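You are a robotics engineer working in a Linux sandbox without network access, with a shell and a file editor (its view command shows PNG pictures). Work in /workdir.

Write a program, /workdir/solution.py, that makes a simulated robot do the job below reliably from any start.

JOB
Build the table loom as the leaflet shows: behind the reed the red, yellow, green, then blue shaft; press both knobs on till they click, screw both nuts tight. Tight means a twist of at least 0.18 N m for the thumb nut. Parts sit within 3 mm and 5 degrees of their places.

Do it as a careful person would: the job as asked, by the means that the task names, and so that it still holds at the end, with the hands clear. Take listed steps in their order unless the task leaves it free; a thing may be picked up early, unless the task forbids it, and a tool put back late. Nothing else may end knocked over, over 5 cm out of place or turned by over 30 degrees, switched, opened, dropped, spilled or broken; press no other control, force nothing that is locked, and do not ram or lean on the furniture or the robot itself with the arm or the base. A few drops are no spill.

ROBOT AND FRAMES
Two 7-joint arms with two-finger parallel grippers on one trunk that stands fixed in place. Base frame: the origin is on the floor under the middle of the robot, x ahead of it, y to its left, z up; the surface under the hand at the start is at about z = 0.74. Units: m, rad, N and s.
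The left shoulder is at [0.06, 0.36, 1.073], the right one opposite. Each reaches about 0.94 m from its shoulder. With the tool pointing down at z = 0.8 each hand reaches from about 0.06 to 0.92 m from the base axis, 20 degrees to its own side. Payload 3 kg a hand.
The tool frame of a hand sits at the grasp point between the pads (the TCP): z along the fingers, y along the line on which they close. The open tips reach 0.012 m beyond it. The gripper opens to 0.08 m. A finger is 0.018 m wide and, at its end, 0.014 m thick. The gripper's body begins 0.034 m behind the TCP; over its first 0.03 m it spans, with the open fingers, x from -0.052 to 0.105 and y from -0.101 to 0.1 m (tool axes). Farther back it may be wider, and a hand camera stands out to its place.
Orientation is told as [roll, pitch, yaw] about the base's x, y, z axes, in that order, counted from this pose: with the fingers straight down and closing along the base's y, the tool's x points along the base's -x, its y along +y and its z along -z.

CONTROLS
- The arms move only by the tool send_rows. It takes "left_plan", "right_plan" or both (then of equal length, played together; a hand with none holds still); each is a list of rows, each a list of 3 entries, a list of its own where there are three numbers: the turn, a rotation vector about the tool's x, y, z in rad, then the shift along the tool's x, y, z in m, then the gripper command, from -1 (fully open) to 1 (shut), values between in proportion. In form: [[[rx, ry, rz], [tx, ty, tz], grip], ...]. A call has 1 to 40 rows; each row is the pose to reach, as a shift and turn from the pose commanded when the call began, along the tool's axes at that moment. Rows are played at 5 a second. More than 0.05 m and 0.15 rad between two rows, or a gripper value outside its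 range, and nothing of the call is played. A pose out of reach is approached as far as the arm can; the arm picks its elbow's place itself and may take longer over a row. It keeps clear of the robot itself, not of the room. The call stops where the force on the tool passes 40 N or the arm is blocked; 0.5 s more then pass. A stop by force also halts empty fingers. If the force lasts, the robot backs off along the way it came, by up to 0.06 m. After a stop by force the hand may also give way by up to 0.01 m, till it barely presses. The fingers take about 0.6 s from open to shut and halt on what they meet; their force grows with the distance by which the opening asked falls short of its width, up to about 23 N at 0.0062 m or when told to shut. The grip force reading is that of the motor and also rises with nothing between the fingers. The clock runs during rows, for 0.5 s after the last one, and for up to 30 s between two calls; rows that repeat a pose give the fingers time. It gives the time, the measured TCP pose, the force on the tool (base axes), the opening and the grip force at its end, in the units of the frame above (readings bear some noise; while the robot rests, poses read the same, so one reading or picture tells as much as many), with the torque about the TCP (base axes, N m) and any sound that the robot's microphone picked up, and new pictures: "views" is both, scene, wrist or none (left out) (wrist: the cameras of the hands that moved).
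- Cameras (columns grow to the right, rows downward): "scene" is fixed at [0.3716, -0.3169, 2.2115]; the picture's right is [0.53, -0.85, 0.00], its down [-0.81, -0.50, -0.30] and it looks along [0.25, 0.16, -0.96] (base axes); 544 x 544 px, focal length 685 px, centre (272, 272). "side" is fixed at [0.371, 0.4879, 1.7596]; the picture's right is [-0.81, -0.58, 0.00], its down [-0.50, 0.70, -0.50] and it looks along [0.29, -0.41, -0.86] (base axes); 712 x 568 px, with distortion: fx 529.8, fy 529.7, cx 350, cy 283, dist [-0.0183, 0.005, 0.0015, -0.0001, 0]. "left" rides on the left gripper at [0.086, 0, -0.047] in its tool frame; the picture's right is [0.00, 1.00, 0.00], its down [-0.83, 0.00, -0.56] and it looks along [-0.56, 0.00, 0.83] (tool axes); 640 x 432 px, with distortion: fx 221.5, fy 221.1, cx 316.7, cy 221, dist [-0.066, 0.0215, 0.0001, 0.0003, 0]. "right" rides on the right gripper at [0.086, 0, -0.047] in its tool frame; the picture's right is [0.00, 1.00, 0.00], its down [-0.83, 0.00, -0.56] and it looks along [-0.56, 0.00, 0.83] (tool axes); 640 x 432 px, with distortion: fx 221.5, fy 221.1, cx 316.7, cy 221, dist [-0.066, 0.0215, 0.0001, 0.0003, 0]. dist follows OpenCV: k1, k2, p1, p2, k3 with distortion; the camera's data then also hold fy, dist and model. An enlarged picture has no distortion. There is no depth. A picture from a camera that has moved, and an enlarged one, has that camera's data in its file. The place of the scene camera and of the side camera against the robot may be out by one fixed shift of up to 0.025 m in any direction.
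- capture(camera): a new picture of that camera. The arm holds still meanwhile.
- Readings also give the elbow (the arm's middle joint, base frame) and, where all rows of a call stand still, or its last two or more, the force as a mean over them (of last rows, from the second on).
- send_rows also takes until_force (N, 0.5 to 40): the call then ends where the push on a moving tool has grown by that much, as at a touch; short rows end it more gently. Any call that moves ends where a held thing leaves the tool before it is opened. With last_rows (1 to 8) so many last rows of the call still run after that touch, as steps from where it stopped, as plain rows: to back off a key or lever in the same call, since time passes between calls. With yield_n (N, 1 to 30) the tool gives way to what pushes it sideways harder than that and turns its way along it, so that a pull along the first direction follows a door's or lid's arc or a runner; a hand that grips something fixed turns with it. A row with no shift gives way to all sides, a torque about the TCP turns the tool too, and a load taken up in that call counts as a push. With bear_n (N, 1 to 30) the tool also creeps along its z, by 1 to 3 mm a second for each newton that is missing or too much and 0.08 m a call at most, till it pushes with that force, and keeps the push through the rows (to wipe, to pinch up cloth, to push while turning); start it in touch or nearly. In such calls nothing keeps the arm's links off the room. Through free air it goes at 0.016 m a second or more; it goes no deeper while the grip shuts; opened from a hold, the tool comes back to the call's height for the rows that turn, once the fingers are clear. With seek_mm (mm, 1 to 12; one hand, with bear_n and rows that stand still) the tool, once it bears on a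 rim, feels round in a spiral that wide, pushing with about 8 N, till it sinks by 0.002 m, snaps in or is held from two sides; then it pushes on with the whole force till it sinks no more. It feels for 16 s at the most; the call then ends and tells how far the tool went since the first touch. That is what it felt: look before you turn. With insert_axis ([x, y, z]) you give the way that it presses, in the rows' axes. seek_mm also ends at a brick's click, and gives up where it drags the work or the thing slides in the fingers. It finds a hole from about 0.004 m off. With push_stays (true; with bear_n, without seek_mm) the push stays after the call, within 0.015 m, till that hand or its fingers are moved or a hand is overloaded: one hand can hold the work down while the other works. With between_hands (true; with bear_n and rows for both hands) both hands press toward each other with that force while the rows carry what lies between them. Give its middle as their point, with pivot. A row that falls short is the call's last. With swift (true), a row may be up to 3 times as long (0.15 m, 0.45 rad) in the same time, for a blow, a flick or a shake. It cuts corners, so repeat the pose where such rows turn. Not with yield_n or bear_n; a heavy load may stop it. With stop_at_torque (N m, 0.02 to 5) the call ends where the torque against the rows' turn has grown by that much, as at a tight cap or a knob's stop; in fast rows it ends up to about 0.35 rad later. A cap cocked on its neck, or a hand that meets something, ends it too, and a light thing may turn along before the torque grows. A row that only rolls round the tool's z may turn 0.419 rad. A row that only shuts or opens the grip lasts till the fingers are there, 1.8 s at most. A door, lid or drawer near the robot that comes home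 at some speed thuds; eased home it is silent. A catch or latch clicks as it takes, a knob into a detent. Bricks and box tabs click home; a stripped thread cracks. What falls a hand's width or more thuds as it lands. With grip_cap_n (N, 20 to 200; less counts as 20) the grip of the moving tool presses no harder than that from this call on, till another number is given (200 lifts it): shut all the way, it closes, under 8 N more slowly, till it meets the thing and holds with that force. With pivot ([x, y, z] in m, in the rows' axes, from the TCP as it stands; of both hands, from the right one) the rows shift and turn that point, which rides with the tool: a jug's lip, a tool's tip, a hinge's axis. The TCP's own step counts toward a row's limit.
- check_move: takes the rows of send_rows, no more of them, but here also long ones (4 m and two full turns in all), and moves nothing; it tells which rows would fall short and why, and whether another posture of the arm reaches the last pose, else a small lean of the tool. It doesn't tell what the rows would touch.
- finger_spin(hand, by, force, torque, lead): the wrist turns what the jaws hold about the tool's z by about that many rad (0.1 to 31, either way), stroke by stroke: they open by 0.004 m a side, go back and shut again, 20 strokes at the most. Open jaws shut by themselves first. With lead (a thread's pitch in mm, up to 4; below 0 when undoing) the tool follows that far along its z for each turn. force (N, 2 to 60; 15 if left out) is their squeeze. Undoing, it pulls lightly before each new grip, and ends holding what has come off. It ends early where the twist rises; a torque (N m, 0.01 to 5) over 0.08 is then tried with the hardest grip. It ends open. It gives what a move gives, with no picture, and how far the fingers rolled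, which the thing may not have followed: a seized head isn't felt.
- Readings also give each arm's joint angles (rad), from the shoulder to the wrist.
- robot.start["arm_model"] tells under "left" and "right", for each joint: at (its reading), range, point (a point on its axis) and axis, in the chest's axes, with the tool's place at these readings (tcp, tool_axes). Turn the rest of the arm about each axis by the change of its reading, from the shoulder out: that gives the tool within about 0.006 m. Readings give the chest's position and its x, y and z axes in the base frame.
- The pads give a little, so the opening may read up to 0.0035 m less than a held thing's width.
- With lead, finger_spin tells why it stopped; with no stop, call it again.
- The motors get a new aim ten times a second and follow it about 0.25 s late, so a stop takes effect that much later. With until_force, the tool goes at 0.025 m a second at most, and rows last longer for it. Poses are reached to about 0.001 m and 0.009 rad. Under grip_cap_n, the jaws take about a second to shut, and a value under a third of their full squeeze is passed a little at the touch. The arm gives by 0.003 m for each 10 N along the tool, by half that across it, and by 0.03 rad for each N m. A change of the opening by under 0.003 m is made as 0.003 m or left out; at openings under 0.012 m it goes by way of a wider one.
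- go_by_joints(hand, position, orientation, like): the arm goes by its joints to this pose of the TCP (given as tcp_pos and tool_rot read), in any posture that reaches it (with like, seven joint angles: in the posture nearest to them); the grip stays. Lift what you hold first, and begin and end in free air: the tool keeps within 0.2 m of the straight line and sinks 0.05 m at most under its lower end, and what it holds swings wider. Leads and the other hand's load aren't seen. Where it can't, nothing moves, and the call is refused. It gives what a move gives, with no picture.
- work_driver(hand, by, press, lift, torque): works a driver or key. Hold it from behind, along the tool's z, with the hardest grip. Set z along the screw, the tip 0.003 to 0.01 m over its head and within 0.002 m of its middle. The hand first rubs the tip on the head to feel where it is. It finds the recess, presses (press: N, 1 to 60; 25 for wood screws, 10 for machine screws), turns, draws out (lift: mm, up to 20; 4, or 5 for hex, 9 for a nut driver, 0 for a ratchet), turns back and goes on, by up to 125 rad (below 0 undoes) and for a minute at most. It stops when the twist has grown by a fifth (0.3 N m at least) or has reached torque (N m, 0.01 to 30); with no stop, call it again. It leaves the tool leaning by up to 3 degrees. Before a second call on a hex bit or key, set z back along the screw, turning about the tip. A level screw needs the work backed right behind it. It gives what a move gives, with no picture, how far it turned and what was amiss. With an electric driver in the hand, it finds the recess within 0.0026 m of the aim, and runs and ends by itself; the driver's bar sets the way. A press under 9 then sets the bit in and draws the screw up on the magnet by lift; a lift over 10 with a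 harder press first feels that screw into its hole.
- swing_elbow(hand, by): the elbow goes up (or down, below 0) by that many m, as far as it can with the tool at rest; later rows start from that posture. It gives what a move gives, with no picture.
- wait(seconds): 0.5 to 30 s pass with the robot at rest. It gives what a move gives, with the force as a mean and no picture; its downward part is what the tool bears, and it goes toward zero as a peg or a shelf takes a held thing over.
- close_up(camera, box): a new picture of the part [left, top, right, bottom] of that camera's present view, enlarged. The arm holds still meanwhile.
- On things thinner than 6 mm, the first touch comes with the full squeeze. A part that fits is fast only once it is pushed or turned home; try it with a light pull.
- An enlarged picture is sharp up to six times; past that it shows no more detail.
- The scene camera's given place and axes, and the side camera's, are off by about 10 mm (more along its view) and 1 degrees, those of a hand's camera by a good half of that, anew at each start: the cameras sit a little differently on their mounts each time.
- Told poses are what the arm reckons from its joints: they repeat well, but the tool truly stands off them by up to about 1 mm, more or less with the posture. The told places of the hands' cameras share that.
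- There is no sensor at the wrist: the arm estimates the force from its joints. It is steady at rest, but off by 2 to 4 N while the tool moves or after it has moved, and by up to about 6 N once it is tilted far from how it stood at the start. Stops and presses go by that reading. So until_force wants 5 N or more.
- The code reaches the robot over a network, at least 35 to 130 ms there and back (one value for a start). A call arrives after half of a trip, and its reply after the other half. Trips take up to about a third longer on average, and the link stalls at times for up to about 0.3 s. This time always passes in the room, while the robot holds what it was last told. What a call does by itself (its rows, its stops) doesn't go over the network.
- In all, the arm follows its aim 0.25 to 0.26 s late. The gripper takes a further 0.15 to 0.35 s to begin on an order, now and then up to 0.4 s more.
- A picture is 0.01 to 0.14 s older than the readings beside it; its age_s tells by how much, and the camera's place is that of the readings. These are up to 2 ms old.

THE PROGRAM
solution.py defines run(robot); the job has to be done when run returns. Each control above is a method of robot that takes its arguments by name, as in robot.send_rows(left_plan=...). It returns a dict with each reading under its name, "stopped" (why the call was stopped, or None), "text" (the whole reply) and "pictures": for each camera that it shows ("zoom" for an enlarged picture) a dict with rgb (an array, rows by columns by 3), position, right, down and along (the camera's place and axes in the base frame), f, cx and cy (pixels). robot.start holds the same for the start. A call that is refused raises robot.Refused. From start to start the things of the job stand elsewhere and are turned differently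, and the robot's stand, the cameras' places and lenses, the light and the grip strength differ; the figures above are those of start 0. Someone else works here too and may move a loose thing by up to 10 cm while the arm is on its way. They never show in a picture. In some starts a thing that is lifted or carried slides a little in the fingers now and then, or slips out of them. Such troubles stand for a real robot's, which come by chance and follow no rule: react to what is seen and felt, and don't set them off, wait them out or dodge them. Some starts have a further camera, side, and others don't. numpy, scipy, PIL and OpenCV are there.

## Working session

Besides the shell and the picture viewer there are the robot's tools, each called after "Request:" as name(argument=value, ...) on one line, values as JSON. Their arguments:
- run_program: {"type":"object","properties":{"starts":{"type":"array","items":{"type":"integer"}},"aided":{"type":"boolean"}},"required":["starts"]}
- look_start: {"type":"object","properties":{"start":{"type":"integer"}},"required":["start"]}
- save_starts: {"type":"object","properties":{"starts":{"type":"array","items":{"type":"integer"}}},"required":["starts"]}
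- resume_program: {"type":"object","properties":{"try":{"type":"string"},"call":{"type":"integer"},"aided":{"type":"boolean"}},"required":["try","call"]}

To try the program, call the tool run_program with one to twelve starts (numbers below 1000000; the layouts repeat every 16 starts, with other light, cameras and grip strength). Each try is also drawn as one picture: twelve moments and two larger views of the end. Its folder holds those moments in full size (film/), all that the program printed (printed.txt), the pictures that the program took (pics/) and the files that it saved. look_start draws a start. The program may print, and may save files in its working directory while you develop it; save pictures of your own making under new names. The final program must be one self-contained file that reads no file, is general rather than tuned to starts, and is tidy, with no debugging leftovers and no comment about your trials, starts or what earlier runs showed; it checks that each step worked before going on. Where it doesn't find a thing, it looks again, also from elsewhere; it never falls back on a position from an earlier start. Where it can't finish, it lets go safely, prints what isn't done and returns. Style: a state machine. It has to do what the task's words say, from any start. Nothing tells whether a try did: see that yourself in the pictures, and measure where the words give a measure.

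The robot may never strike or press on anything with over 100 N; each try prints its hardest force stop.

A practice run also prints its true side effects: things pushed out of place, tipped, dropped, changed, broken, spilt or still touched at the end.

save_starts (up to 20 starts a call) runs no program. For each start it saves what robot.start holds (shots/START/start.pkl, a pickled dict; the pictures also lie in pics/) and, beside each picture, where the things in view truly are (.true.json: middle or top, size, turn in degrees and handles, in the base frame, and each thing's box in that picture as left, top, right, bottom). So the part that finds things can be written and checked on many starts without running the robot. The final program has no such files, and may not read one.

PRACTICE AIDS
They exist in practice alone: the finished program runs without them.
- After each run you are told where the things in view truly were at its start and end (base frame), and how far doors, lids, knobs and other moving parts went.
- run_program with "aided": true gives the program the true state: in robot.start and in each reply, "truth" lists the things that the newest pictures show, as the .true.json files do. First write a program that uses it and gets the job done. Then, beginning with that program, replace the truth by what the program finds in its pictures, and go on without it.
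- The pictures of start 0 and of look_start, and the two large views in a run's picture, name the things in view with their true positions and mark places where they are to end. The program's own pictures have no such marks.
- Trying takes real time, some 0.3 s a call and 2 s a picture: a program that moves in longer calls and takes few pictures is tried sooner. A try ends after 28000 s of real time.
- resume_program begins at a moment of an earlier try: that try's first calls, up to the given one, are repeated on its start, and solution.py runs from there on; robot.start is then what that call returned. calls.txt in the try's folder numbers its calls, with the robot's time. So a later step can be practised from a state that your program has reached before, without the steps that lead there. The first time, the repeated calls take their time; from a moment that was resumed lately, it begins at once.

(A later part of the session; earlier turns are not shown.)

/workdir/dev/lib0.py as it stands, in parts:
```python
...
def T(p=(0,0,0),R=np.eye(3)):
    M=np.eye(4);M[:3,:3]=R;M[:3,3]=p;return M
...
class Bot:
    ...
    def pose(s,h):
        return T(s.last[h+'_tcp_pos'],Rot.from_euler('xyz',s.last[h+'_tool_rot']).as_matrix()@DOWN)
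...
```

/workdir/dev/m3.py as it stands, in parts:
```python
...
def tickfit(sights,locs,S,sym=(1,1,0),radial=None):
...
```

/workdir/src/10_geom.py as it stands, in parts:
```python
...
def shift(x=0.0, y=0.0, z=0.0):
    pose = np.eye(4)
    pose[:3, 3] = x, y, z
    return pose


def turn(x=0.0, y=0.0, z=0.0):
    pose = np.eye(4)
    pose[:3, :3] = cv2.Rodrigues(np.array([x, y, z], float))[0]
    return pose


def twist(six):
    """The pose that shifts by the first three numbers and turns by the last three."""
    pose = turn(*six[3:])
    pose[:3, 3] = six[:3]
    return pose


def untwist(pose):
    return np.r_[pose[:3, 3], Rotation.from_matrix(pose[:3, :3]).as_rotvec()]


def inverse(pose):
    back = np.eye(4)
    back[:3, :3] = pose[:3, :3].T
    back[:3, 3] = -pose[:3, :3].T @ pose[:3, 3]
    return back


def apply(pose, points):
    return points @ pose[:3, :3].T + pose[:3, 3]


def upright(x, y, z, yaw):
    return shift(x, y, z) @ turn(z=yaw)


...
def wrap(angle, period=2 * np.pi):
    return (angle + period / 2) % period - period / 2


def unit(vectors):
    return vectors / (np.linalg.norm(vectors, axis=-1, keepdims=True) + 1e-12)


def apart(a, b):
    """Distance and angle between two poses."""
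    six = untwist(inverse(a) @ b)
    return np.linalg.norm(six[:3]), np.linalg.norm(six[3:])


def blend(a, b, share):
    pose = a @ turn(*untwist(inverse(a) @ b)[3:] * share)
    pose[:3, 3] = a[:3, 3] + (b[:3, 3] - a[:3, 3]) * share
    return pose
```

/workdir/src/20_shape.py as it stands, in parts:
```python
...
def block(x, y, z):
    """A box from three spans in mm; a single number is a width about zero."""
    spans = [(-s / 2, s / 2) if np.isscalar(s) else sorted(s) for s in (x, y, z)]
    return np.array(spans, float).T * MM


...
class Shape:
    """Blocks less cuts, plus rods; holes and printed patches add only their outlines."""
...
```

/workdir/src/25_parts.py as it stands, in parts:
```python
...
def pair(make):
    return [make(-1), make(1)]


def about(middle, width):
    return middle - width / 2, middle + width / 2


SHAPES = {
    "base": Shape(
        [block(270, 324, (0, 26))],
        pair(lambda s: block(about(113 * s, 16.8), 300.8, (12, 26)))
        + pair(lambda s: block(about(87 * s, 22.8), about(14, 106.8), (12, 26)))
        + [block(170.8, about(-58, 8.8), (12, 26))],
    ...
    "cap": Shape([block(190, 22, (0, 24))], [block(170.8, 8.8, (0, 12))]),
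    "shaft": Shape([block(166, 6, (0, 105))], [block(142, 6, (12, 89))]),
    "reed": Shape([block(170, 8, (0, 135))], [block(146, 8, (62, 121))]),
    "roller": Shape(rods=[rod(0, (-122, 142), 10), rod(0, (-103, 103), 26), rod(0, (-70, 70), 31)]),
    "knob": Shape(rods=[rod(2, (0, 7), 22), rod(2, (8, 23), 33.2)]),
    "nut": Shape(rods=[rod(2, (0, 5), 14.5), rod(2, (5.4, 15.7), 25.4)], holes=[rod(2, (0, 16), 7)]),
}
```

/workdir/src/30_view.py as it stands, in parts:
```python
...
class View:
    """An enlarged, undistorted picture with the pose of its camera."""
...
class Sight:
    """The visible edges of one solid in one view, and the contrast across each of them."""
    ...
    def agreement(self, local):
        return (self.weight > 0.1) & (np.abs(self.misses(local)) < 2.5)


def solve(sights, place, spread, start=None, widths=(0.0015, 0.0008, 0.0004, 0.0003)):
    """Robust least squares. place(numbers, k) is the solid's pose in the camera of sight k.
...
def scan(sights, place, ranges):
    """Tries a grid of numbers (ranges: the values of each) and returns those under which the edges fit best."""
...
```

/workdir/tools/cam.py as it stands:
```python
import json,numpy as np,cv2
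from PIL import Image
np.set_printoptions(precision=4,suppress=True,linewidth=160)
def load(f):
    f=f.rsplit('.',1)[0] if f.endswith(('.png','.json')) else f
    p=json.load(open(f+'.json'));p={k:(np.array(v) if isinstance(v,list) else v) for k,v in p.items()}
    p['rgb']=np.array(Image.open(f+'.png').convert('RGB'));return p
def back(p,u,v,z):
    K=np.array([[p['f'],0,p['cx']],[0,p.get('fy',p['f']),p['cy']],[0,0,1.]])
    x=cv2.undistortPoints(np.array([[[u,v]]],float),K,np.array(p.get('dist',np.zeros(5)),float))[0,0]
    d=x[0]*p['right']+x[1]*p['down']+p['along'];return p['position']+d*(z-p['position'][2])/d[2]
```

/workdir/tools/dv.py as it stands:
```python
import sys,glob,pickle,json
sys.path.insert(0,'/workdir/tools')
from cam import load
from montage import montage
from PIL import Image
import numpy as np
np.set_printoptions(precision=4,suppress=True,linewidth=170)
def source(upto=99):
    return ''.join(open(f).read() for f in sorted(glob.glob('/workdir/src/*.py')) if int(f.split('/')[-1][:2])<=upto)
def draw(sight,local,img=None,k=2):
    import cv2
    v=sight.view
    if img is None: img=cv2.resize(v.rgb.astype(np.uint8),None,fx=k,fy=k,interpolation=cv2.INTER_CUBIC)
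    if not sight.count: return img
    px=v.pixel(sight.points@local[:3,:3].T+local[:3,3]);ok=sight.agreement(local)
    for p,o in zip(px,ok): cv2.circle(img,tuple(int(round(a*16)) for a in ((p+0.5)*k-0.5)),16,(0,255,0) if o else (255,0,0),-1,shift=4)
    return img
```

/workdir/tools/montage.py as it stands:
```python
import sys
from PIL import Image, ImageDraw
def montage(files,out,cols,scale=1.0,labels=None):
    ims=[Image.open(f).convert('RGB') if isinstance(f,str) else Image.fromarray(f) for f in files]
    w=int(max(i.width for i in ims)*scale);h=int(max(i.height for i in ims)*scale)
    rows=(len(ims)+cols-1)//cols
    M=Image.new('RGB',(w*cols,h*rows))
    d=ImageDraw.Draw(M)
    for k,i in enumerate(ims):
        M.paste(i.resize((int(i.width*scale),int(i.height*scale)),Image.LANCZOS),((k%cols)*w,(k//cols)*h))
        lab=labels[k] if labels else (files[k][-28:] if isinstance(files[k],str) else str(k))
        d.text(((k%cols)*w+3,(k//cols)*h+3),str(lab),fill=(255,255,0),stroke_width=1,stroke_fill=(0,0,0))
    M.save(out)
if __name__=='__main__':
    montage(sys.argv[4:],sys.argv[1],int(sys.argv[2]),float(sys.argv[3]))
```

```bash
cd /workdir && head -c 11000 runs/009_start4/printed.txt
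```

```text
['stopped', 'text', 't', 'left_tcp_pos', 'left_tool_rot', 'left_ft_force', 'left_wrist_torque', 'left_gripper_width', 'left_finger_force', 'left_joint angles', 'left_elbow', 'right_tcp_pos', 'right_tool_rot', 'right_ft_force', 'right_wrist_torque', 'right_gripper_width', 'right_finger_force', 'right_joint angles', 'right_elbow', 'chest position', 'chest axes', 'pictures', 'arm_model']
left t 3.2 real 1.9 at [0.6494 0.0499 0.9494] err mm [-0.1 -0.6  0.6] deg [-0.      0.1146  0.0117] F [2.1, -0.6, 0.3] w 0.0799 0.1
cmd (0, 0, 0) (0, 0, 0) got [ 0.3  0.2 -0.2  0.  -2.  -2. ] F [2.0, -0.5, -0.1]
cmd (0, 0, 0) (0, 0, 0) got [ 0.  -0.  -0.1  0.   0.  -0. ] F [2.1, -0.5, 0.0]
cmd (0, 0.3, 0) (0, 0, 0) got [ 0.  -0.   0.1  0.   0.  -0. ] F [2.0, -0.5, 0.0]
cmd (0, 0.3, 0) (0, 0, 0) got [-0.   1.1  0.2  0.   0.  -0. ] F [1.7, -0.7, 0.3]
cmd (0, 0.3, 0) (0, 0, 0) got [ 0.  0.  0.  0.  0. -0.] F [1.7, -0.7, 0.2]
cmd (0, 0.3, 0) (0, 0, 0) got [ 0.  0.  0.  0.  0. -0.] F [1.7, -0.7, 0.3]
cmd (0, -0.3, 0) (0, 0, 0) got [ 0.  0.  0.  0.  0. -0.] F [1.8, -0.7, 0.3]
cmd (0, -0.3, 0) (0, 0, 0) got [ 0.  0.  0.  0.  0. -0.] F [1.8, -0.7, 0.2]
cmd (0, -0.3, 0) (0, 0, 0) got [ 0.  0.  0.  0.  0. -0.] F [1.7, -0.6, 0.3]
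cmd (0, -0.3, 0) (0, 0, 0) got [ 0.  -1.3 -0.1  0.   0.  -0. ] F [1.6, 0.7, -1.4]
cmd (0, 0, 0) (0, 0, 2) got [-0.   0.1 -0.1  0.   0.  -0. ] F [1.6, 0.8, -1.3]
cmd (0, 0, 0) (0, 0, 2) got [-0.1 -0.1 -0.1  0.   0.  11. ] F [0.9, 0.1, -0.9]
cmd (0, 0, 0) (0, 0, 2) got [ 0.1 -0.   0.2  0.   0.  -2. ] F [0.9, 0.1, -0.9]
cmd (0, 0, 0) (0, 0, -2) got [ 0.   0.1 -0.1  0.   0.  -0. ] F [0.9, 0.1, -0.8]
cmd (0, 0, 0) (0, 0, -2) got [ 0.  0.  0.  0.  0. -0.] F [0.9, 0.1, -0.9]
cmd (0, 0, 0) (0, 0, -2) got [-0.  -0.1  0.1  0.   0.  -9. ] F [1.6, 1.8, -0.2]
cmd (0, 0, 0) (3, 0, 0) got [ 0.  -0.  -0.1  0.   0.  -0. ] F [1.5, 1.8, -0.2]
cmd (0, 0, 0) (3, 0, 0) got [ 0. -0.  0.  0.  0. -0.] F [1.5, 1.8, -0.2]
cmd (0, 0, 0) (-3, 0, 0) got [ 0. -0.  0.  0.  0. -0.] F [1.5, 1.8, -0.3]
cmd (0, 0, 0) (-3, 0, 0) got [ 0. -0.  0.  0.  0. -0.] F [1.4, 1.8, -0.2]
cmd (0, 0, 10) (0, 0, 0) got [-0.3  0.5  9.3  0.   0.  -0. ] F [1.9, -0.3, -0.8]
cmd (0, 0, 10) (0, 0, 0) got [ 0.1  0.  10.9  0.   0.  -0. ] F [1.9, -0.5, 0.5]
cmd (0, 0, -10) (0, 0, 0) got [ -0.4  -0.1 -10.4   0.    0.   -0. ] F [1.2, -0.5, -1.2]
cmd (0, 0, -10) (0, 0, 0) got [ 0.4 -0.2 -9.4  2.   0.   2. ] F [1.3, 0.4, -1.1]
cmd (20, 0, 0) (0, 0, 0) got [19.8   0.49 -0.5  -2.   -0.    0.  ] F [0.8, -0.7, -1.1]
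cmd (-20, 0, 0) (0, 0, 0) got [-19.3   0.1  -0.6   2.    2.   -2. ] F [0.1, -0.1, -1.8]
cmd (0, 20, 0) (0, 0, 0) got [-0.64 19.5  -0.04 -0.   -2.    2.  ] F [0.5, -0.1, -0.5]
cmd (0, -20, 0) (0, 0, 0) got [  0.7  -19.9    1.34  -2.    -0.    -2.  ] F [0.6, 0.9, -1.4]
cmd (0, 0, 0) (0, 0, 100) got [ -0.1   0.2  -0.9   0.    0.  105. ] F [1.8, 0.6, -1.9]
cmd (0, 0, 0) (0, 0, -100) got [  -1.31   -0.07   -0.8     0.      0.   -105.  ] F [3.0, 0.5, -1.3]
cmd (0, 0, 0) (0, 100, 0) got [  1.2   0.6   0.7  -2.  100.    0.1] F [2.4, 0.3, -0.4]
cmd (0, 0, 0) (0, -100, 0) got [  -0.6    -0.4    -0.06    1.9  -100.      1.9 ] F [0.9, 1.2, -1.7]
total [-0.1  0.6 -0.6  0.  -2.   0. ]
left t 30.8 real 1.9 at [0.4999 0.1007 0.9998] err mm [0.1 0.7 0.2] deg [ 0.0002 -0.1146  0.1719] F [1.1, -1.1, -0.8] w 0.0799 0.1
-0.2 0 -90 left hand would fall short: row 4 (row 4: joint 2, 7 at its end (1 is at the shoulder); short by 0.042 m and 0.017 rad; another posture of the arm reaches the last pose)
-0.2 0 -55 every row is in reach
-0.2 180 90 every row is in reach
-0.2 180 55 every row is in reach
-0.2 -180 55 every row is in reach
0 0 -90 every row is in reach
0 0 -55 every row is in reach
0 180 90 every row is in reach
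0 180 55 every row is in reach
0 -180 55 every row is in reach
0.17 0 -90 left hand would fall short: row 3, 4 (row 3: joint 5, 7 at its end (1 is at the shoulder); short by 0.021 m and 0.279 rad; another posture of the arm reaches the last pose)
0.17 0 -55 every row is in reach
0.17 180 90 every row is in reach
0.17 180 55 every row is in reach
0.17 -180 55 every row is in reach
left t 34.0 real 1.5 at [0.4991 0.3993 1.0505] err mm [ 0.9 -0.7 -0.5] deg [-0.1146  0.0002 -0.1719] F [2.0, -0.5, -0.6] w 0.0799 0.0
right t 38.5 real 3.1 at [ 0.8371 -0.2403  0.9154] err mm [0.0084 0.3189 0.6   ] deg [-0.1147 -0.2291 -0.0722] F [-1.7, 0.0, -1.0] w 0.0699 0.1
right t 39.8 real 0.9 at [ 0.8361 -0.2396  0.7967] err mm [ 0.7847 -0.6231 -0.7   ] deg [ 0.0003  0.2865 -0.1293] F [-0.7, -1.1, 0.0] w 0.0699 0.0
cap right 0.8
STOP stopped in row 5 (right hand): the force on the tool changed by as much as was asked; the commanded pose now lies on the row's line, as far along as the tool got
right t 42.3 real 1.8 at [ 0.8367 -0.2391  0.7625] err mm [ 1.2361  0.0142 -4.5   ] deg [0.1146 0.0002 0.2145] F [-1.0, 0.5, -1.7] w 0.0699 0.1
t: 42.3
left_tcp_pos: [0.4991, 0.3993, 1.0505]
left_tool_rot: [0.002, 0.0, 0.003]
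left_ft_force: [1.5, 0.0, -0.1]
left_wrist_torque: [0.01, 0.14, 0.0]
left_gripper_width: 0.0799
left_finger_force: 0.2
left_joint angles: [0.028, -0.298, -0.112, 2.447, -0.042, 0.991, -0.054]
left_elbow: [0.0459, 0.37, 1.399]
right_tcp_pos: [0.8367, -0.2391, 0.7625]
right_tool_rot: [-0.002, 0.0, -1.496]
right_ft_force: [-1.0, 0.5, -1.7]
right_wrist_torque: [0.14, -0.07, 0.08]
right_gripper_width: 0.0699
right_finger_force: 0.1
right_joint angles: [0.031, 1.265, 0.246, 0.852, -0.269, 1.051, 1.74]
right_elbow: [0.3849, -0.3302, 1.092]
right joints allow a turn about the tool's z of: [0.349, -5.585]
chest position: [-0.0, 0.0001, 1.073]
chest axes: [[1.0, 0.0, 0.0], [0.0, 1.0, 0.0], [0.0, 0.0, 1.0]]
stopped in row 5 (right hand): the force on the tool changed by as much as was asked; the commanded pose now lies on the row's line, as far along as the tool got
right t 43.2 real 0.8 at [ 0.8367 -0.2395  0.7647] err mm [-0.3989 -0.0303 -0.1999] deg [-0. -0. -0.] F [-0.7, -0.8, -2.0] w 0.0699 0.1
right jaws 0.0777 0.0 F [0.9, -0.4, -2.0] None
cap right 0.6
right t 46.2 real 1.7 at [ 0.8176 -0.2398  0.7648] err mm [-0.3442  0.5761  0.0982] deg [-0.4011 -0.23    0.5726] F [6.0, -1.0, -2.1] w 0.0777 0.1
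[0.58, 0.35, -0.36]
right t 47.7 real 2.0 at [ 0.7978 -0.2399  0.7649] err mm [-0.1129  0.1936 -0.0988] deg [0.1724 0.1128 0.5161] F [5.4, 0.0, -0.6] w 0.0777 0.1
[0.46, 0.36, -0.36]
right t 49.3 real 1.8 at [ 0.7771 -0.2407  0.7652] err mm [-0.7597 -0.7429 -0.3015] deg [ 0.1146  0.0001 -0.1146] F [2.5, -1.3, 1.3] w 0.0777 0.1
[0.4, 0.35, -0.62]
right t 51.0 real 1.9 at [ 0.7576 -0.2413  0.7651] err mm [-0.6279  0.4645  0.1   ] deg [-0.1146 -0.      0.    ] F [4.5, -0.7, 0.1] w 0.0777 0.1
[0.5, 0.42, -0.62]
right t 52.5 real 2.0 at [ 0.7377 -0.2418  0.765 ] err mm [-0.5049  0.0708  0.1001] deg [ 0.1146 -0.1146 -0.0001] F [4.7, -0.4, -0.3] w 0.0777 0.1
[0.33, 0.74, -0.52]
cap right 0.8
cap scene 0.7
right t 54.0 real 1.7 at [ 0.7301 -0.2416  0.7651] err mm [ 1.2968 -1.5708 -0.1026] deg [-0.0019  0.1146 -1.8801] F [1.3, -1.9, 2.4] w 0.0777 0.1
[0.44, 0.2, 0.42]
right t 55.4 real 1.3 at [ 0.7241 -0.2427  0.765 ] err mm [-0.2041  0.0958  0.1   ] deg [-0.115  -0.229  -0.2187] F [-1.0, -1.4, -0.4] w 0.0777 0.0
[0.52, 0.16, 0.72]
right t 56.7 real 1.4 at [ 0.7182 -0.2425  0.7649] err mm [0.7066 0.1434 0.0975] deg [ 0.229   0.4011 -0.4477] F [-0.3, -0.4, 1.5] w 0.0777 0.1
[0.23, 0.2, 0.99]
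right jaws 0.0707 0.0 F [-1.1, -2.6, -0.6] None
right t 60.4 real 1.3 at [ 0.7182 -0.2426  0.9148] err mm [ 0.7403 -0.5016 -0.4005] deg [-0.0573 -0.0002  0.1146] F [-1.1, 0.2, -0.4] w 0.0707 0.0
cap right 0.7
```

```bash
cd /workdir
python tools/montage.py tmp/a.png 2 1.2 runs/007_start4/pics/021_zoom.png runs/007_start4/pics/022_zoom.png runs/007_start4/pics/055_right.png runs/007_start4/pics/060_zoom.png
```

```text
(no output)
```

View /workdir/tmp/a.png

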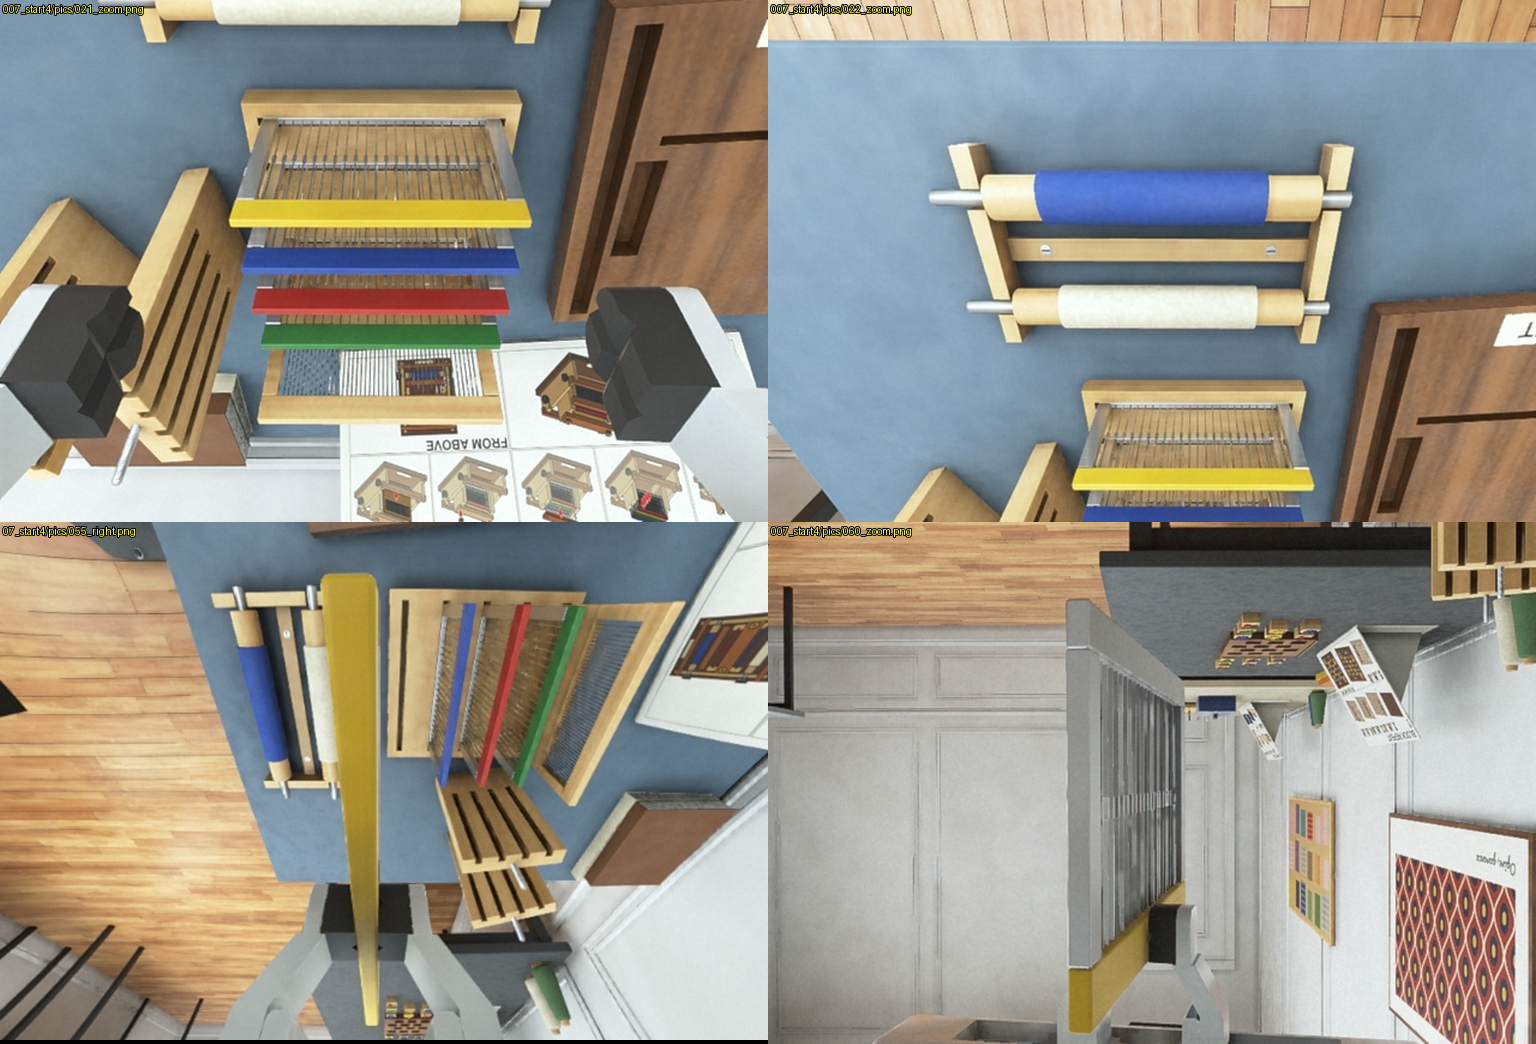

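```bash
cd /workdir && sed -i 's/(12, 26))/(10, 26))/g' src/25_parts.py && cat > dev/m4.py <<'EOF'
import sys;sys.path.insert(0,'tools');sys.path.insert(0,'dev')
from dv import *
exec(source(30))
import m3
M=np.load('tmp/mountR4.npy')
P='runs/007_start4/pics/'
def fit(names,S,pose,sym,others=(),radial=None,k=2,P=P,M=M,rng=6):
    ims=[];sights=[];locs=[]
    for n in names:
        v=View(load(P+n+'_zoom'),M);L=inverse(v.pose)@pose
        s=Sight(v,S,pose,0.012,others);pl=lambda n,k:L@twist(n)
        n=scan([s],pl,[np.arange(-rng,rng+1)*MM]*2+[np.arange(-2,3,2)*MM,[0],[0],np.arange(-2,3)*0.5*DEG])
        for it in range(2):
            s=Sight(v,S,pose@twist(n),0.005,others)
            n,e=solve([s],pl,[.005,.005,.001,.002,.002,.02],n,widths=(0.002,0.001,0.0005))
        print(n*1e3,round(s.agreement(L@twist(n)).mean(),2),s.count)
        ims.append(draw(s,L@twist(n),k=k));sights.append(s);locs.append(L@twist(n))
    m3.tickfit(sights,locs,S,sym,radial)
    return ims
if __name__=='__main__':
    fit(('004','006','009','011','014','016','019'),SHAPES['base'],upright(0.816,-0.1547,0.74,-85.5*DEG),(1,0,0))
    rack=Shape([block(186,208,(0,20))],[block(168,about(y,7),(5,20)) for y in (-84,-42,0,42,84)])
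    a=fit(['021'],rack,upright(0.84,-0.44,0.74,-90*DEG),(1,0,0),[(SHAPES['shaft'],upright(x,-0.44,0.745,-90*DEG)) for x in (0.756,0.798,0.84,0.882)])
    b=fit(['021'],SHAPES['shaft'],upright(0.756,-0.44,0.745,-90*DEG),(1,1,0))
    c=fit(['022'],SHAPES['roller'],upright(0.588,-0.463,0.761,-90*DEG),(0,1,1),radial=0,rng=12)
    cr=Shape(pair(lambda s:block(about(113*s,14),124,(0,30)))+[block(212,16,(0,8))],pair(lambda s:block(260,about(37*s,11.2),(16,30))))
    d=fit(['022'],cr,upright(0.625,-0.463,0.74,-90*DEG),(1,1,0),[(SHAPES['roller'],upright(x,-0.463,0.761,-90*DEG)) for x in (0.588,0.662)],rng=12)
    montage(a+b+c+d,'tmp/a.png',2,0.62)
EOF
python dev/m4.py
```

```text
[-0.2847  0.1422  0.496  -0.9993  0.0547  0.99  ] 0.87 1262
[ 0.0684  0.0871  0.4975 -0.7145 -0.0944  0.1571] 0.92 1312
[-0.0388 -0.0408  0.4284 -0.6523  0.1317  0.4511] 0.89 1167
[-0.0263 -0.1598  0.4286 -0.8054  0.3303  0.3422] 0.92 1164
[ 0.0512 -0.2703  0.383  -1.1684 -0.4096  0.6354] 0.85 1314
[ 0.1874 -0.125   0.3583 -0.3137  0.5207  0.3504] 0.95 606
[ 0.0071  0.1982  0.82   -0.334  -0.6467  0.3434] 0.86 697
{('x', 45.2): 45.48, ('x', 75.6): 75.86, ('x', 85.4): 85.39, ('x', 98.4): 98.51, ('x', 104.6): 104.97, ('x', 121.4): 121.53, ('x', 135.0): 135.32, ('y', -162.0): -162.23, ('y', -156.2): -156.4, ('y', -150.4): -150.43, ('y', -129.8): -129.78, ('y', -62.4): -62.18, ('y', -53.6): -53.76, ('y', -39.4): -39.17, ('y', 67.4): 67.57, ('y', 150.4): 150.64, ('y', 162.0): 162.42, ('z', 0.0): 2.73, ('z', 10.0): 9.49, ('z', 26.0): 25.36}
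[ 2.0053 -3.5692 -0.1185 -0.1233 -0.0144 -1.7982] 0.57 410
{('x', 84.0): 84.51, ('x', 93.0): 93.57, ('y', -104.0): -105.32, ('y', -87.5): -86.56, ('y', -80.5): -80.7, ('y', -45.5): -45.07, ('y', -38.5): -38.77, ('y', 38.5): 40.09, ('y', 45.5): 45.2, ('y', 104.0): 102.8, ('z', 0.0): 0.25, ('z', 20.0): 19.66}
[-0.6427 -0.5945  0.1327 -0.7518  0.0898  1.0112] 0.74 437
{('x', 71.0): 70.48, ('x', 83.0): 82.94, ('y', 3.0): 3.04, ('z', 0.0): 0.38, ('z', 12.0): 11.0, ('z', 89.0): 90.04, ('z', 105.0): 104.99}
[ 1.331  -0.1418 -0.4207  0.      0.0335  0.3588] 0.87 244
{('r', 5.0): 4.96, ('r', 13.0): 13.11, ('r', 15.5): 15.35, ('x', -122.0): -123.15, ('x', -103.0): -102.67, ('x', -70.0): -69.66, ('x', 70.0): 70.01, ('x', 103.0): 102.94, ('x', 142.0): 142.34}
[ 1.1131 -0.4432 -2.4663  0.1221  0.154   0.948 ] 0.51 690
{('x', 106.0): 106.55, ('x', 120.0): 118.59, ('y', 8.0): 7.96, ('y', 31.4): 31.02, ('y', 42.6): 43.15, ('y', 62.0): 63.31, ('z', 0.0): 3.33, ('z', 8.0): 6.07, ('z', 30.0): 28.52}
```

View /workdir/tmp/a.png

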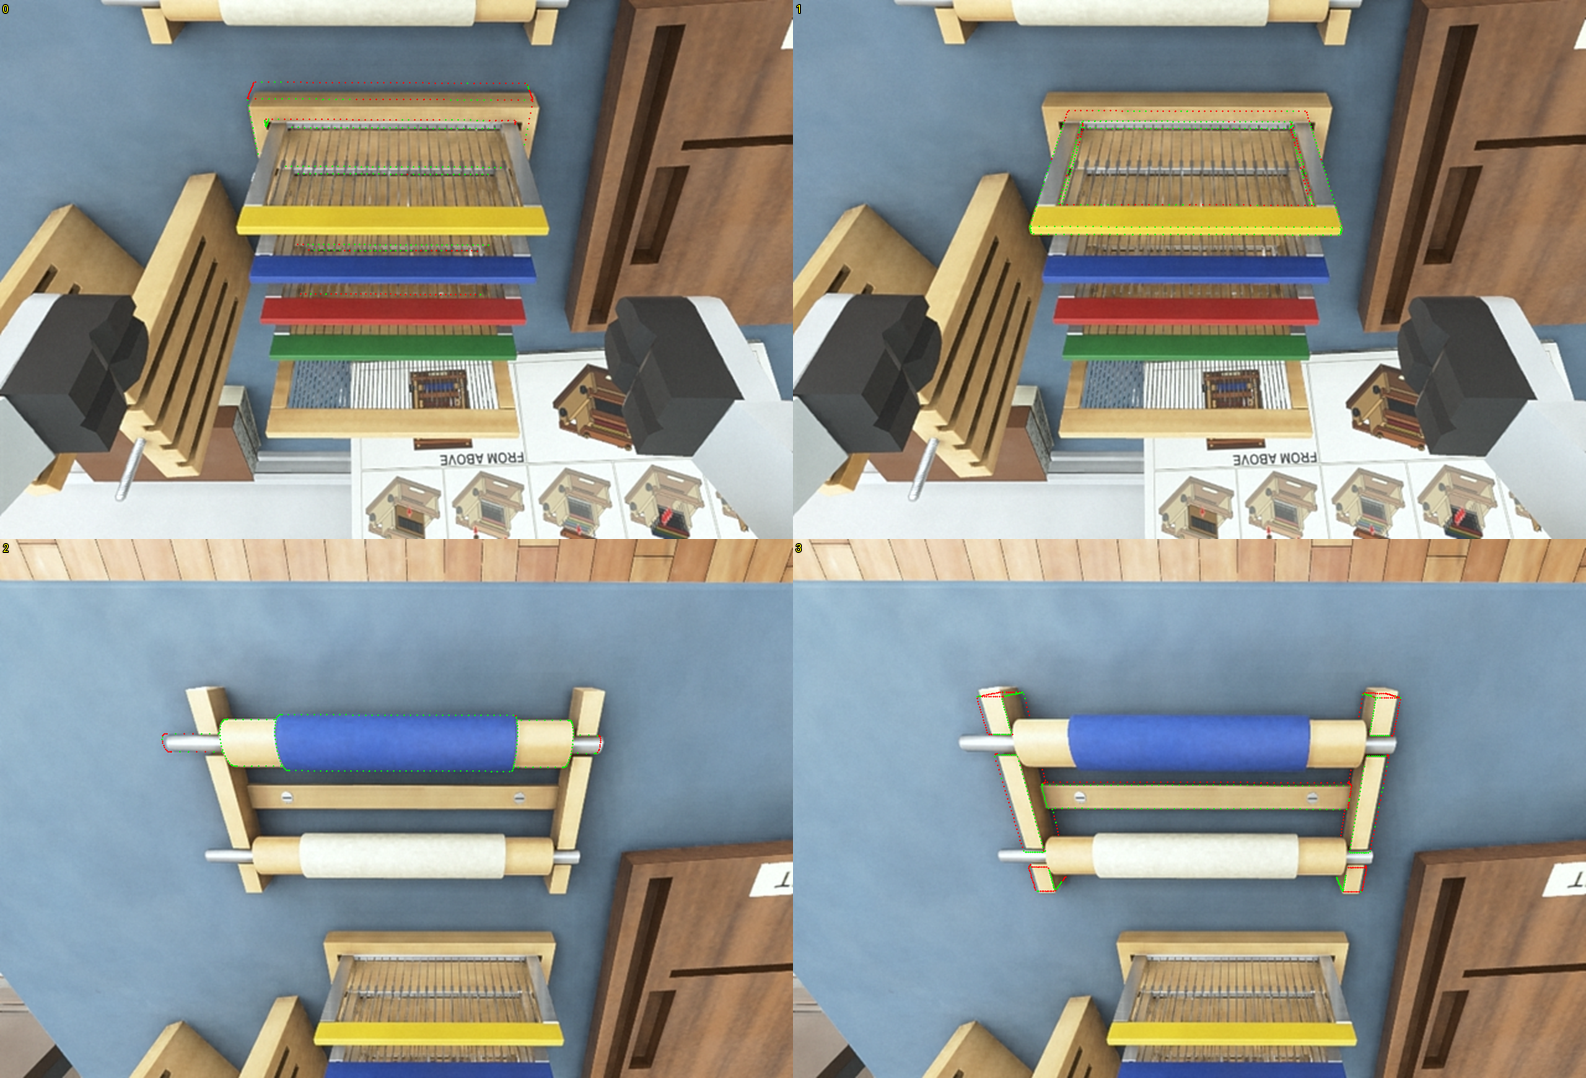

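```bash
cd /workdir && python - <<'EOF'
import sys;sys.path.insert(0,'tools')
from dv import *
exec(source(30))
for s in (0,1,2,3,5,7,16,33,50):
    st=pickle.load(open(f'shots/{s}/start.pkl','rb'))
    for h in HANDS:
        p=st['pictures'][h];T=shift(*st[h+'_tcp_pos']);T[:3,:3]=Rotation.from_euler('xyz',st[h+'_tool_rot']).as_matrix()@np.diag([-1.,1,-1])
        print(s,h,st[h+'_tcp_pos'],np.round(untwist(inverse(T)@View(p).told),4),p['rgb'].shape,p['f'],p['cx'],p['cy'],p.get('dist'))
print({k:(v if k!='rgb' else 0) for k,v in p.items()})
print(st['arm_model']['left'])
EOF
```

```text
0 left [0.6444, 0.2494, 0.9893] [ 0.0856 -0.0002 -0.0465 -0.4675 -0.4672  1.5191] (432, 640, 3) 221.5 316.7 221.0 [-0.066   0.0215  0.0001  0.0003  0.    ]
0 right [0.5834, -0.2516, 1.0156] [ 0.0859 -0.0002 -0.0472 -0.4679 -0.4664  1.5192] (432, 640, 3) 221.5 316.7 221.0 [-0.066   0.0215  0.0001  0.0003  0.    ]
1 left [0.5522, 0.1825, 1.0306] [ 0.086   0.0002 -0.0467 -0.4677 -0.4678  1.5182] (432, 640, 3) 221.5 316.7 221.0 [-0.066   0.0215  0.0001  0.0003  0.    ]
1 right [0.5774, -0.3393, 1.0292] [ 0.0856 -0.0001 -0.0473 -0.4684 -0.4687  1.5187] (432, 640, 3) 221.5 316.7 221.0 [-0.066   0.0215  0.0001  0.0003  0.    ]
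2 left [0.6551, 0.1565, 1.0511] [ 0.0857 -0.0002 -0.0467 -0.469  -0.4672  1.5187] (432, 640, 3) 221.5 316.7 221.0 [-0.066   0.0215  0.0001  0.0003  0.    ]
2 right [0.3237, -0.6863, 1.0106] [ 0.0861 -0.0002 -0.0473 -0.4683 -0.4671  1.5183] (432, 640, 3) 221.5 316.7 221.0 [-0.066   0.0215  0.0001  0.0003  0.    ]
3 left [0.532, 0.1849, 1.055] [ 0.086  -0.0003 -0.0466 -0.466  -0.4678  1.5214] (432, 640, 3) 221.5 316.7 221.0 [-0.066   0.0215  0.0001  0.0003  0.    ]
3 right [0.6075, -0.2652, 0.9856] [ 0.0856  0.0005 -0.0474 -0.4676 -0.4692  1.5198] (432, 640, 3) 221.5 316.7 221.0 [-0.066   0.0215  0.0001  0.0003  0.    ]
5 left [0.5776, 0.2165, 1.0515] [ 0.0859 -0.0002 -0.0467 -0.4664 -0.4682  1.5193] (432, 640, 3) 221.5 316.7 221.0 [-0.066   0.0215  0.0001  0.0003  0.    ]
5 right [0.6165, -0.2792, 1.0491] [ 0.0854  0.0001 -0.0477 -0.4671 -0.468   1.5198] (432, 640, 3) 221.5 316.7 221.0 [-0.066   0.0215  0.0001  0.0003  0.    ]
7 left [0.5698, 0.327, 0.9833] [ 0.0854 -0.0001 -0.0466 -0.4687 -0.4686  1.5196] (432, 640, 3) 221.5 316.7 221.0 [-0.066   0.0215  0.0001  0.0003  0.    ]
7 right [0.6662, -0.1583, 1.0253] [ 0.0858  0.     -0.0476 -0.4691 -0.4688  1.5196] (432, 640, 3) 221.5 316.7 221.0 [-0.066   0.0215  0.0001  0.0003  0.    ]
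16 left [0.4796, 0.244, 1.0483] [ 0.086   0.0003 -0.0466 -0.4684 -0.4675  1.5206] (432, 640, 3) 221.5 316.7 221.0 [-0.066   0.0215  0.0001  0.0003  0.    ]
16 right [0.5314, -0.2448, 1.0828] [ 0.0858 -0.0002 -0.0474 -0.4686 -0.4675  1.5202] (432, 640, 3) 221.5 316.7 221.0 [-0.066   0.0215  0.0001  0.0003  0.    ]
33 left [0.572, 0.1367, 1.0248] [ 0.0859  0.     -0.0464 -0.4677 -0.4666  1.5222] (432, 640, 3) 221.5 316.7 221.0 [-0.066   0.0215  0.0001  0.0003  0.    ]
33 right [0.5992, -0.3537, 1.035] [ 0.0858  0.0002 -0.0476 -0.4681 -0.4665  1.5222] (432, 640, 3) 221.5 316.7 221.0 [-0.066   0.0215  0.0001  0.0003  0.    ]
50 left [0.4993, 0.1512, 1.0782] [ 0.0858 -0.0002 -0.047  -0.4689 -0.4682  1.518 ] (432, 640, 3) 221.5 316.7 221.0 [-0.066   0.0215  0.0001  0.0003  0.    ]
50 right [0.324, -0.6861, 1.0331] [ 0.0857 -0.0003 -0.0475 -0.4686 -0.4688  1.5182] (432, 640, 3) 221.5 316.7 221.0 [-0.066   0.0215  0.0001  0.0003  0.    ]
{'position': array([ 0.2383, -0.6864,  1.0806]), 'right': array([-0.0012,  1.    , -0.0005]), 'down': array([0.8262, 0.0013, 0.5634]), 'along': array([ 0.5634,  0.0003, -0.8262]), 'f': 221.5, 'cx': 316.7, 'cy': 221.0, 'fy': 221.1, 'dist': array([-0.066 ,  0.0215,  0.0001,  0.0003,  0.    ]), 'model': 'radial', 'age_s': 0.038, 'rgb': 0}
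{'at': [0.34191, -0.18762, 0.09721, 2.26195, 0.02025, 1.06657, 0.42795], 'range': [[-2.86234, 2.86234], [-1.72788, 1.72788], [-2.86234, 2.86234], [0.10472, 3.03687], [-2.86234, 2.86234], [-0.57596, 3.12414], [-3.64774, 2.07694]], 'point': [[0.06, 0.36, 0.0], [0.06, 0.36, 0.0], [0.0045, 0.3798, 0.3105], [0.0778, 0.3452, 0.3258], [0.4193, 0.1877, 0.2125], [0.4193, 0.1877, 0.2125], [0.4994, 0.1512, 0.1055]], 'axis': [[0.0, 0.0, -1.0], [0.3354, 0.9421, 0.0], [0.1758, -0.0626, -0.9824], [0.4237, 0.9056, 0.0181], [-0.7967, 0.3631, 0.4831], [0.4149, 0.9099, 0.0004], [-0.0001, -0.0004, 1.0]], 'slides': [False, False, False, False, False, False, False], 'tcp': [0.4994, 0.1513, 0.0055], 'tool_axes': [[-1.0, -0.0002, -0.0001], [-0.0002, 1.0, 0.0004], [0.0001, 0.0004, -1.0]]}
```

```bash
cd /workdir && python - <<'EOF'
import sys;sys.path.insert(0,'tools')
from dv import *
exec(source(30))
import os
out={h:[] for h in HANDS};out2={h:[] for h in HANDS}
for s in os.listdir('shots'):
    st=pickle.load(open(f'shots/{s}/start.pkl','rb'))
    C=shift(*st['chest position']);C[:3,:3]=np.array(st['chest axes']).T
    for h in HANDS:
        p=st['pictures'][h];m=st['arm_model'][h]
        T=shift(*m['tcp']);T[:3,:3]=Rotation.from_matrix(np.array(m['tool_axes']).T).as_matrix();T=C@T
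        R=shift(*st[h+'_tcp_pos']);R[:3,:3]=Rotation.from_euler('xyz',st[h+'_tool_rot']).as_matrix()@np.diag([-1.,1,-1])
        out[h].append(untwist(inverse(T)@View(p).told)*1e3);out2[h].append(untwist(inverse(R)@View(p).told)*1e3)
for h in HANDS:
    for o in (out,out2): print(h,np.mean(o[h],0),np.std(o[h],0))
print(st['chest position'],st['chest axes'])
EOF
```

```text
left [  85.7471   -0.0449  -46.6009 -467.7996 -467.6973 1519.7361] [0.2852 0.2477 0.1977 0.7825 0.8641 0.8406]
left [  85.7463   -0.0422  -46.6148 -467.7928 -467.6854 1519.7824] [0.2943 0.2377 0.2056 1.0478 1.0318 1.1123]
right [  85.7653    0.0024  -47.3306 -467.754  -467.7303 1519.6983] [0.3457 0.1556 0.4853 0.7884 0.9002 0.7933]
right [  85.7502   -0.0121  -47.3585 -467.788  -467.7947 1519.5444] [0.3562 0.1919 0.4473 1.0011 1.0669 0.96  ]
[-0.0, 0.0001, 1.0732] [[1.0, 0.0, 0.0], [0.0, 1.0, 0.0], [0.0, 0.0, 1.0]]
```

```bash
cd /workdir && python - <<'EOF'
s=open('src/25_parts.py').read()
s=s.replace('rod(0, (-122, 142), 10)','rod(0, (-123, 141.5), 10)')
s=s.replace('[block(142, 6, (12, 89))]','[block(141, 6, (11, 90))]')
s=s.replace('''holes=[rod(2, (0, 16), 7)]),
}
''','''holes=[rod(2, (0, 16), 7)]),
    "rack": Shape([block(186, 198, (0, 20))]),
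    "cradle": Shape(pair(lambda s: block(about(112.5 * s, 12), 126, (0, 28))) + [block(213, 16, (0, 6))]),
}
''')
open('src/25_parts.py','w').write(s)
EOF
cat > src/40_arm.py <<'EOF'
# ---------------------------------------------------------------- the arms

FINGERS_DOWN = np.diag([-1.0, 1.0, -1.0, 1.0])
FULL_OPEN = 0.08
SHUT = 0.0
WRIST_BACK, WRIST_ASIDE, WRIST_REACH = 0.207, 0.088, 0.705
HAND_BODY = [
    block(40, 202, (-107, -34)), block((-52, 0), 36, (-85, -45)), block((72, 112), 30, (-86, -49)),
    block((0, 90), 20, (-110, -70)), block(96, 96, (-170, -107)), block(130, 130, (-270, -150))]


class Setback(Exception):
    """A step did not work out; the state machine may try it again."""


def hand_boxes(opening):
    gap = opening / 2 / MM
    fingers = [block(18 + 3 * (k > 0), (s * gap, s * (gap + thick)), span)
               for s in (-1, 1) for k, (thick, span) in enumerate(((13.5, (-6, 12)), (21, (-18, -6)), (26, (-34, -18))))]
    return np.array(fingers + HAND_BODY)


def tool_at(point, yaw=0.0, tilt=0.0):
    """Fingers down, turned by yaw; a positive tilt leans them towards the camera's side."""
    return upright(*point, yaw) @ FINGERS_DOWN @ turn(y=tilt)


class Arm:
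    """One arm with its gripper and camera."""

    def __init__(self, robot, name):
        self.robot, self.name = robot, name
        self.sign = 1 if name == "left" else -1
        start = robot.start
        self.shoulder = np.array(start["chest position"]) + start["arm_model"][name]["point"][1]
        self.read(start)
        self.aim = self.pose
        self.opening = FULL_OPEN
        self.optics = start["pictures"][name]
        self.lens = inverse(self.pose) @ View(self.optics).told
        self.mount = np.eye(4)
        self.load = None

    def read(self, reply):
        name = self.name
        self.pose = shift(*reply[name + "_tcp_pos"])
        self.pose[:3, :3] = Rotation.from_euler("xyz", reply[name + "_tool_rot"]).as_matrix()
        self.pose = self.pose @ FINGERS_DOWN
        self.force = np.array(reply[name + "_ft_force"])
        self.torque = np.array(reply[name + "_wrist_torque"])
        self.width = reply[name + "_gripper_width"]
        self.reply = reply
        return reply

    @property
    def point(self):
        return self.pose[:3, 3]

    def slack(self, pose):
        """How far a tool pose lies inside the arm's reach."""
        span = pose[:3, 3] - WRIST_BACK * pose[:3, 2] - self.shoulder
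        along = span @ pose[:3, 2]
        return WRIST_REACH - np.hypot(np.sqrt(span @ span - along ** 2) - WRIST_ASIDE, along)

    def drawn_in(self, pose):
        """The pose itself or, if that is out of reach, the first one in reach on the way to the shoulder."""
        inward = unit((self.shoulder - pose[:3, 3]) * (1 - UP))
        for _ in range(8):
            pose = shift(*inward * max(0.0, -self.slack(pose))) @ pose
        return pose

    def winding(self, pose):
        """How far the last joint stands from the middle of its range, and the yaw unwound to suit."""
        span = pose[:3, 3] - WRIST_BACK * pose[:3, 2] - self.shoulder
        middle = np.arctan2(span[1], span[0]) - self.sign * 45 * DEG
        wound = wrap(np.arctan2(-pose[0, 1], pose[1, 1]) - middle)
        return wound, middle + wound

    def between(self, a, b, step=0.04, swing=0.13):
        """Poses on the straight way from a to b, which yaw the way round that the wrist allows."""
        yaws = [self.winding(pose)[1] for pose in (a, b)]
        if apart(a, b)[1] < 30 * DEG:
            yaws[1] = yaws[0] + wrap(yaws[1] - yaws[0])
        leans = [turn(z=-yaw) @ pose for yaw, pose in zip(yaws, (a, b))]
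        angle = np.hypot(yaws[1] - yaws[0], apart(*leans)[1])
        count = max(1, int(np.ceil(max(apart(a, b)[0] / step, angle / swing))))
        poses = []
        for share in np.arange(1, count + 1) / count:
            pose = turn(z=yaws[0] + share * (yaws[1] - yaws[0])) @ blend(*leans, share)
            pose[:3, 3] = a[:3, 3] + share * (b[:3, 3] - a[:3, 3])
            poses.append(pose)
        return poses

    def through(self, start, goals, **pace):
        return [pose for a, b in zip([start] + list(goals), goals) for pose in self.between(a, b, **pace)]

    def plan(self, poses):
        steps = [untwist(inverse(self.aim) @ pose) for pose in poses]
        grip = float(np.clip(1 - 2 * self.opening / FULL_OPEN, -1, 1))
        return {self.name + "_plan": [[s[3:].tolist(), s[:3].tolist(), grip] for s in steps]}

    def play(self, poses, **options):
        """Sends poses as rows, counted from the last aim. Returns why the arm stopped, or None."""
        while poses:
            count = 1
            while count < min(40, len(poses)) and apart(self.aim, poses[count])[1] < 2.7:
                count += 1
            reply = self.read(self.robot.send_rows(**self.plan(poses[:count]), **options))
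            if reply["stopped"]:
                self.aim = self.pose
                return reply["stopped"]
            self.aim, poses = poses[count - 1], poses[count:]
        return None

    def go(self, *goals, step=0.04, **options):
        """Moves through free air, taking out the error that the last move left."""
        self.aim = self.pose
        poses = self.through(self.pose, goals, step=step)
        return self.play(poses + poses[-1:], **options)

    def jaws(self, opening, **options):
        self.opening = opening
        self.play([self.aim] * 2, **options)

    def can_pass(self, goals):
        """Asks the robot whether the arm can follow a way from where it stands."""
        self.aim = self.pose
        rows = self.through(self.pose, goals, step=0.3, swing=0.8)
        try:
            return "every row is in reach" in self.robot.check_move(**self.plan(rows))["text"]
        except self.robot.Refused:
            return False

    def look(self, points, most=5.0):
        """An enlarged picture that holds the points as far as the camera sees them."""
        optics = self.optics
        size = np.array(optics["rgb"].shape[1::-1], float)
        seen = apply(inverse(self.pose @ self.lens @ self.mount), np.asarray(points))
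        rays = np.clip(seen[:, :2] / np.maximum(seen[:, 2:], 0.01), -1.6, 1.6)
        square = np.sum(rays ** 2, 1, keepdims=True)
        bend = np.asarray(optics.get("dist", (0, 0)))
        pixels = rays * (1 + bend[0] * square + bend[1] * square ** 2) * optics["f"] + [optics["cx"], optics["cy"]]
        low, high = np.clip([pixels.min(0) - 8, pixels.max(0) + 8], 0, size)
        half = size / 2 * np.clip(np.max((high - low) / size), 1 / most, 1)
        middle = np.clip((low + high) / 2, half, size - half)
        reply = self.robot.close_up(camera=self.name, box=np.r_[middle - half, middle + half].tolist())
        view = View(reply["pictures"]["zoom"], self.mount)
        view.arm, view.tool = self, self.pose
        view.own = [(Shape(list(hand_boxes(self.width)[:7])), self.pose)]
        return view


EOF
cat > dev/s1.py <<'EOF'
def run(robot):
    import pickle
    arms={h:Arm(robot,h) for h in HANDS}
    L,R=arms['left'],arms['right']
    base=[t for t in robot.start['truth'] if t['name']=='loom base'] if 'truth' in robot.start else None
    out=[]
    def shot(a,pts,tag):
        v=a.look(pts);out.append(dict(tag=tag,hand=a.name,tool=a.pose,width=a.width,pic=dict(rgb=v.rgb.astype(np.uint8),f=v.focal,cx=v.centre[0]+.5,cy=v.centre[1]+.5,position=v.told[:3,3],right=v.told[:3,0],down=v.told[:3,1],along=v.told[:3,2])))
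    def area(y,w): return [[x,y+s*w,0.74] for x in (0.49,1.02) for s in (-1,1)]
    for a in (L,R):
        y=0.25*a.sign
        print(a.go(tool_at([0.6,y,1.13])))
        shot(a,area(y,0.7),'wide')
        shot(a,area(y,0.22),'near')
    yb=base[0]['centre'][1];B=np.array(base[0]['centre'])
    box=apply(shift(*B),np.array([[s*.17,t*.16,0] for s in (-1,1) for t in (-1,1)]))
    for a,ys in ((R,[yb-0.5]),(L,[yb+0.55])):
        for y in ys:
            print(a.go(tool_at([0.6,y,1.13])));shot(a,area(y,0.22),'near')
    for a in (L,R):
        s=a.sign
        for p,yaw,tilt in (([-0.1,0,1.0],0,0),([-0.1,0.04*s,1.0],-90*s,0),([-0.12,0.02*s,1.02],-165*s,22),([-0.14,-0.03*s,0.96],60*s,0)):
            G=a.drawn_in(tool_at([B[0]+p[0],yb+p[1],p[2]],yaw*DEG,tilt*DEG))
            print(a.go(G));shot(a,box,'cal')
        a.go(tool_at([0.5,0.4*s,1.1]))
    pickle.dump(dict(views=out,truth=robot.start['truth']),open('survey.pkl','wb'))
EOF
cat src/[1-4]*.py dev/s1.py > solution.py
```

```text
(no output)
```

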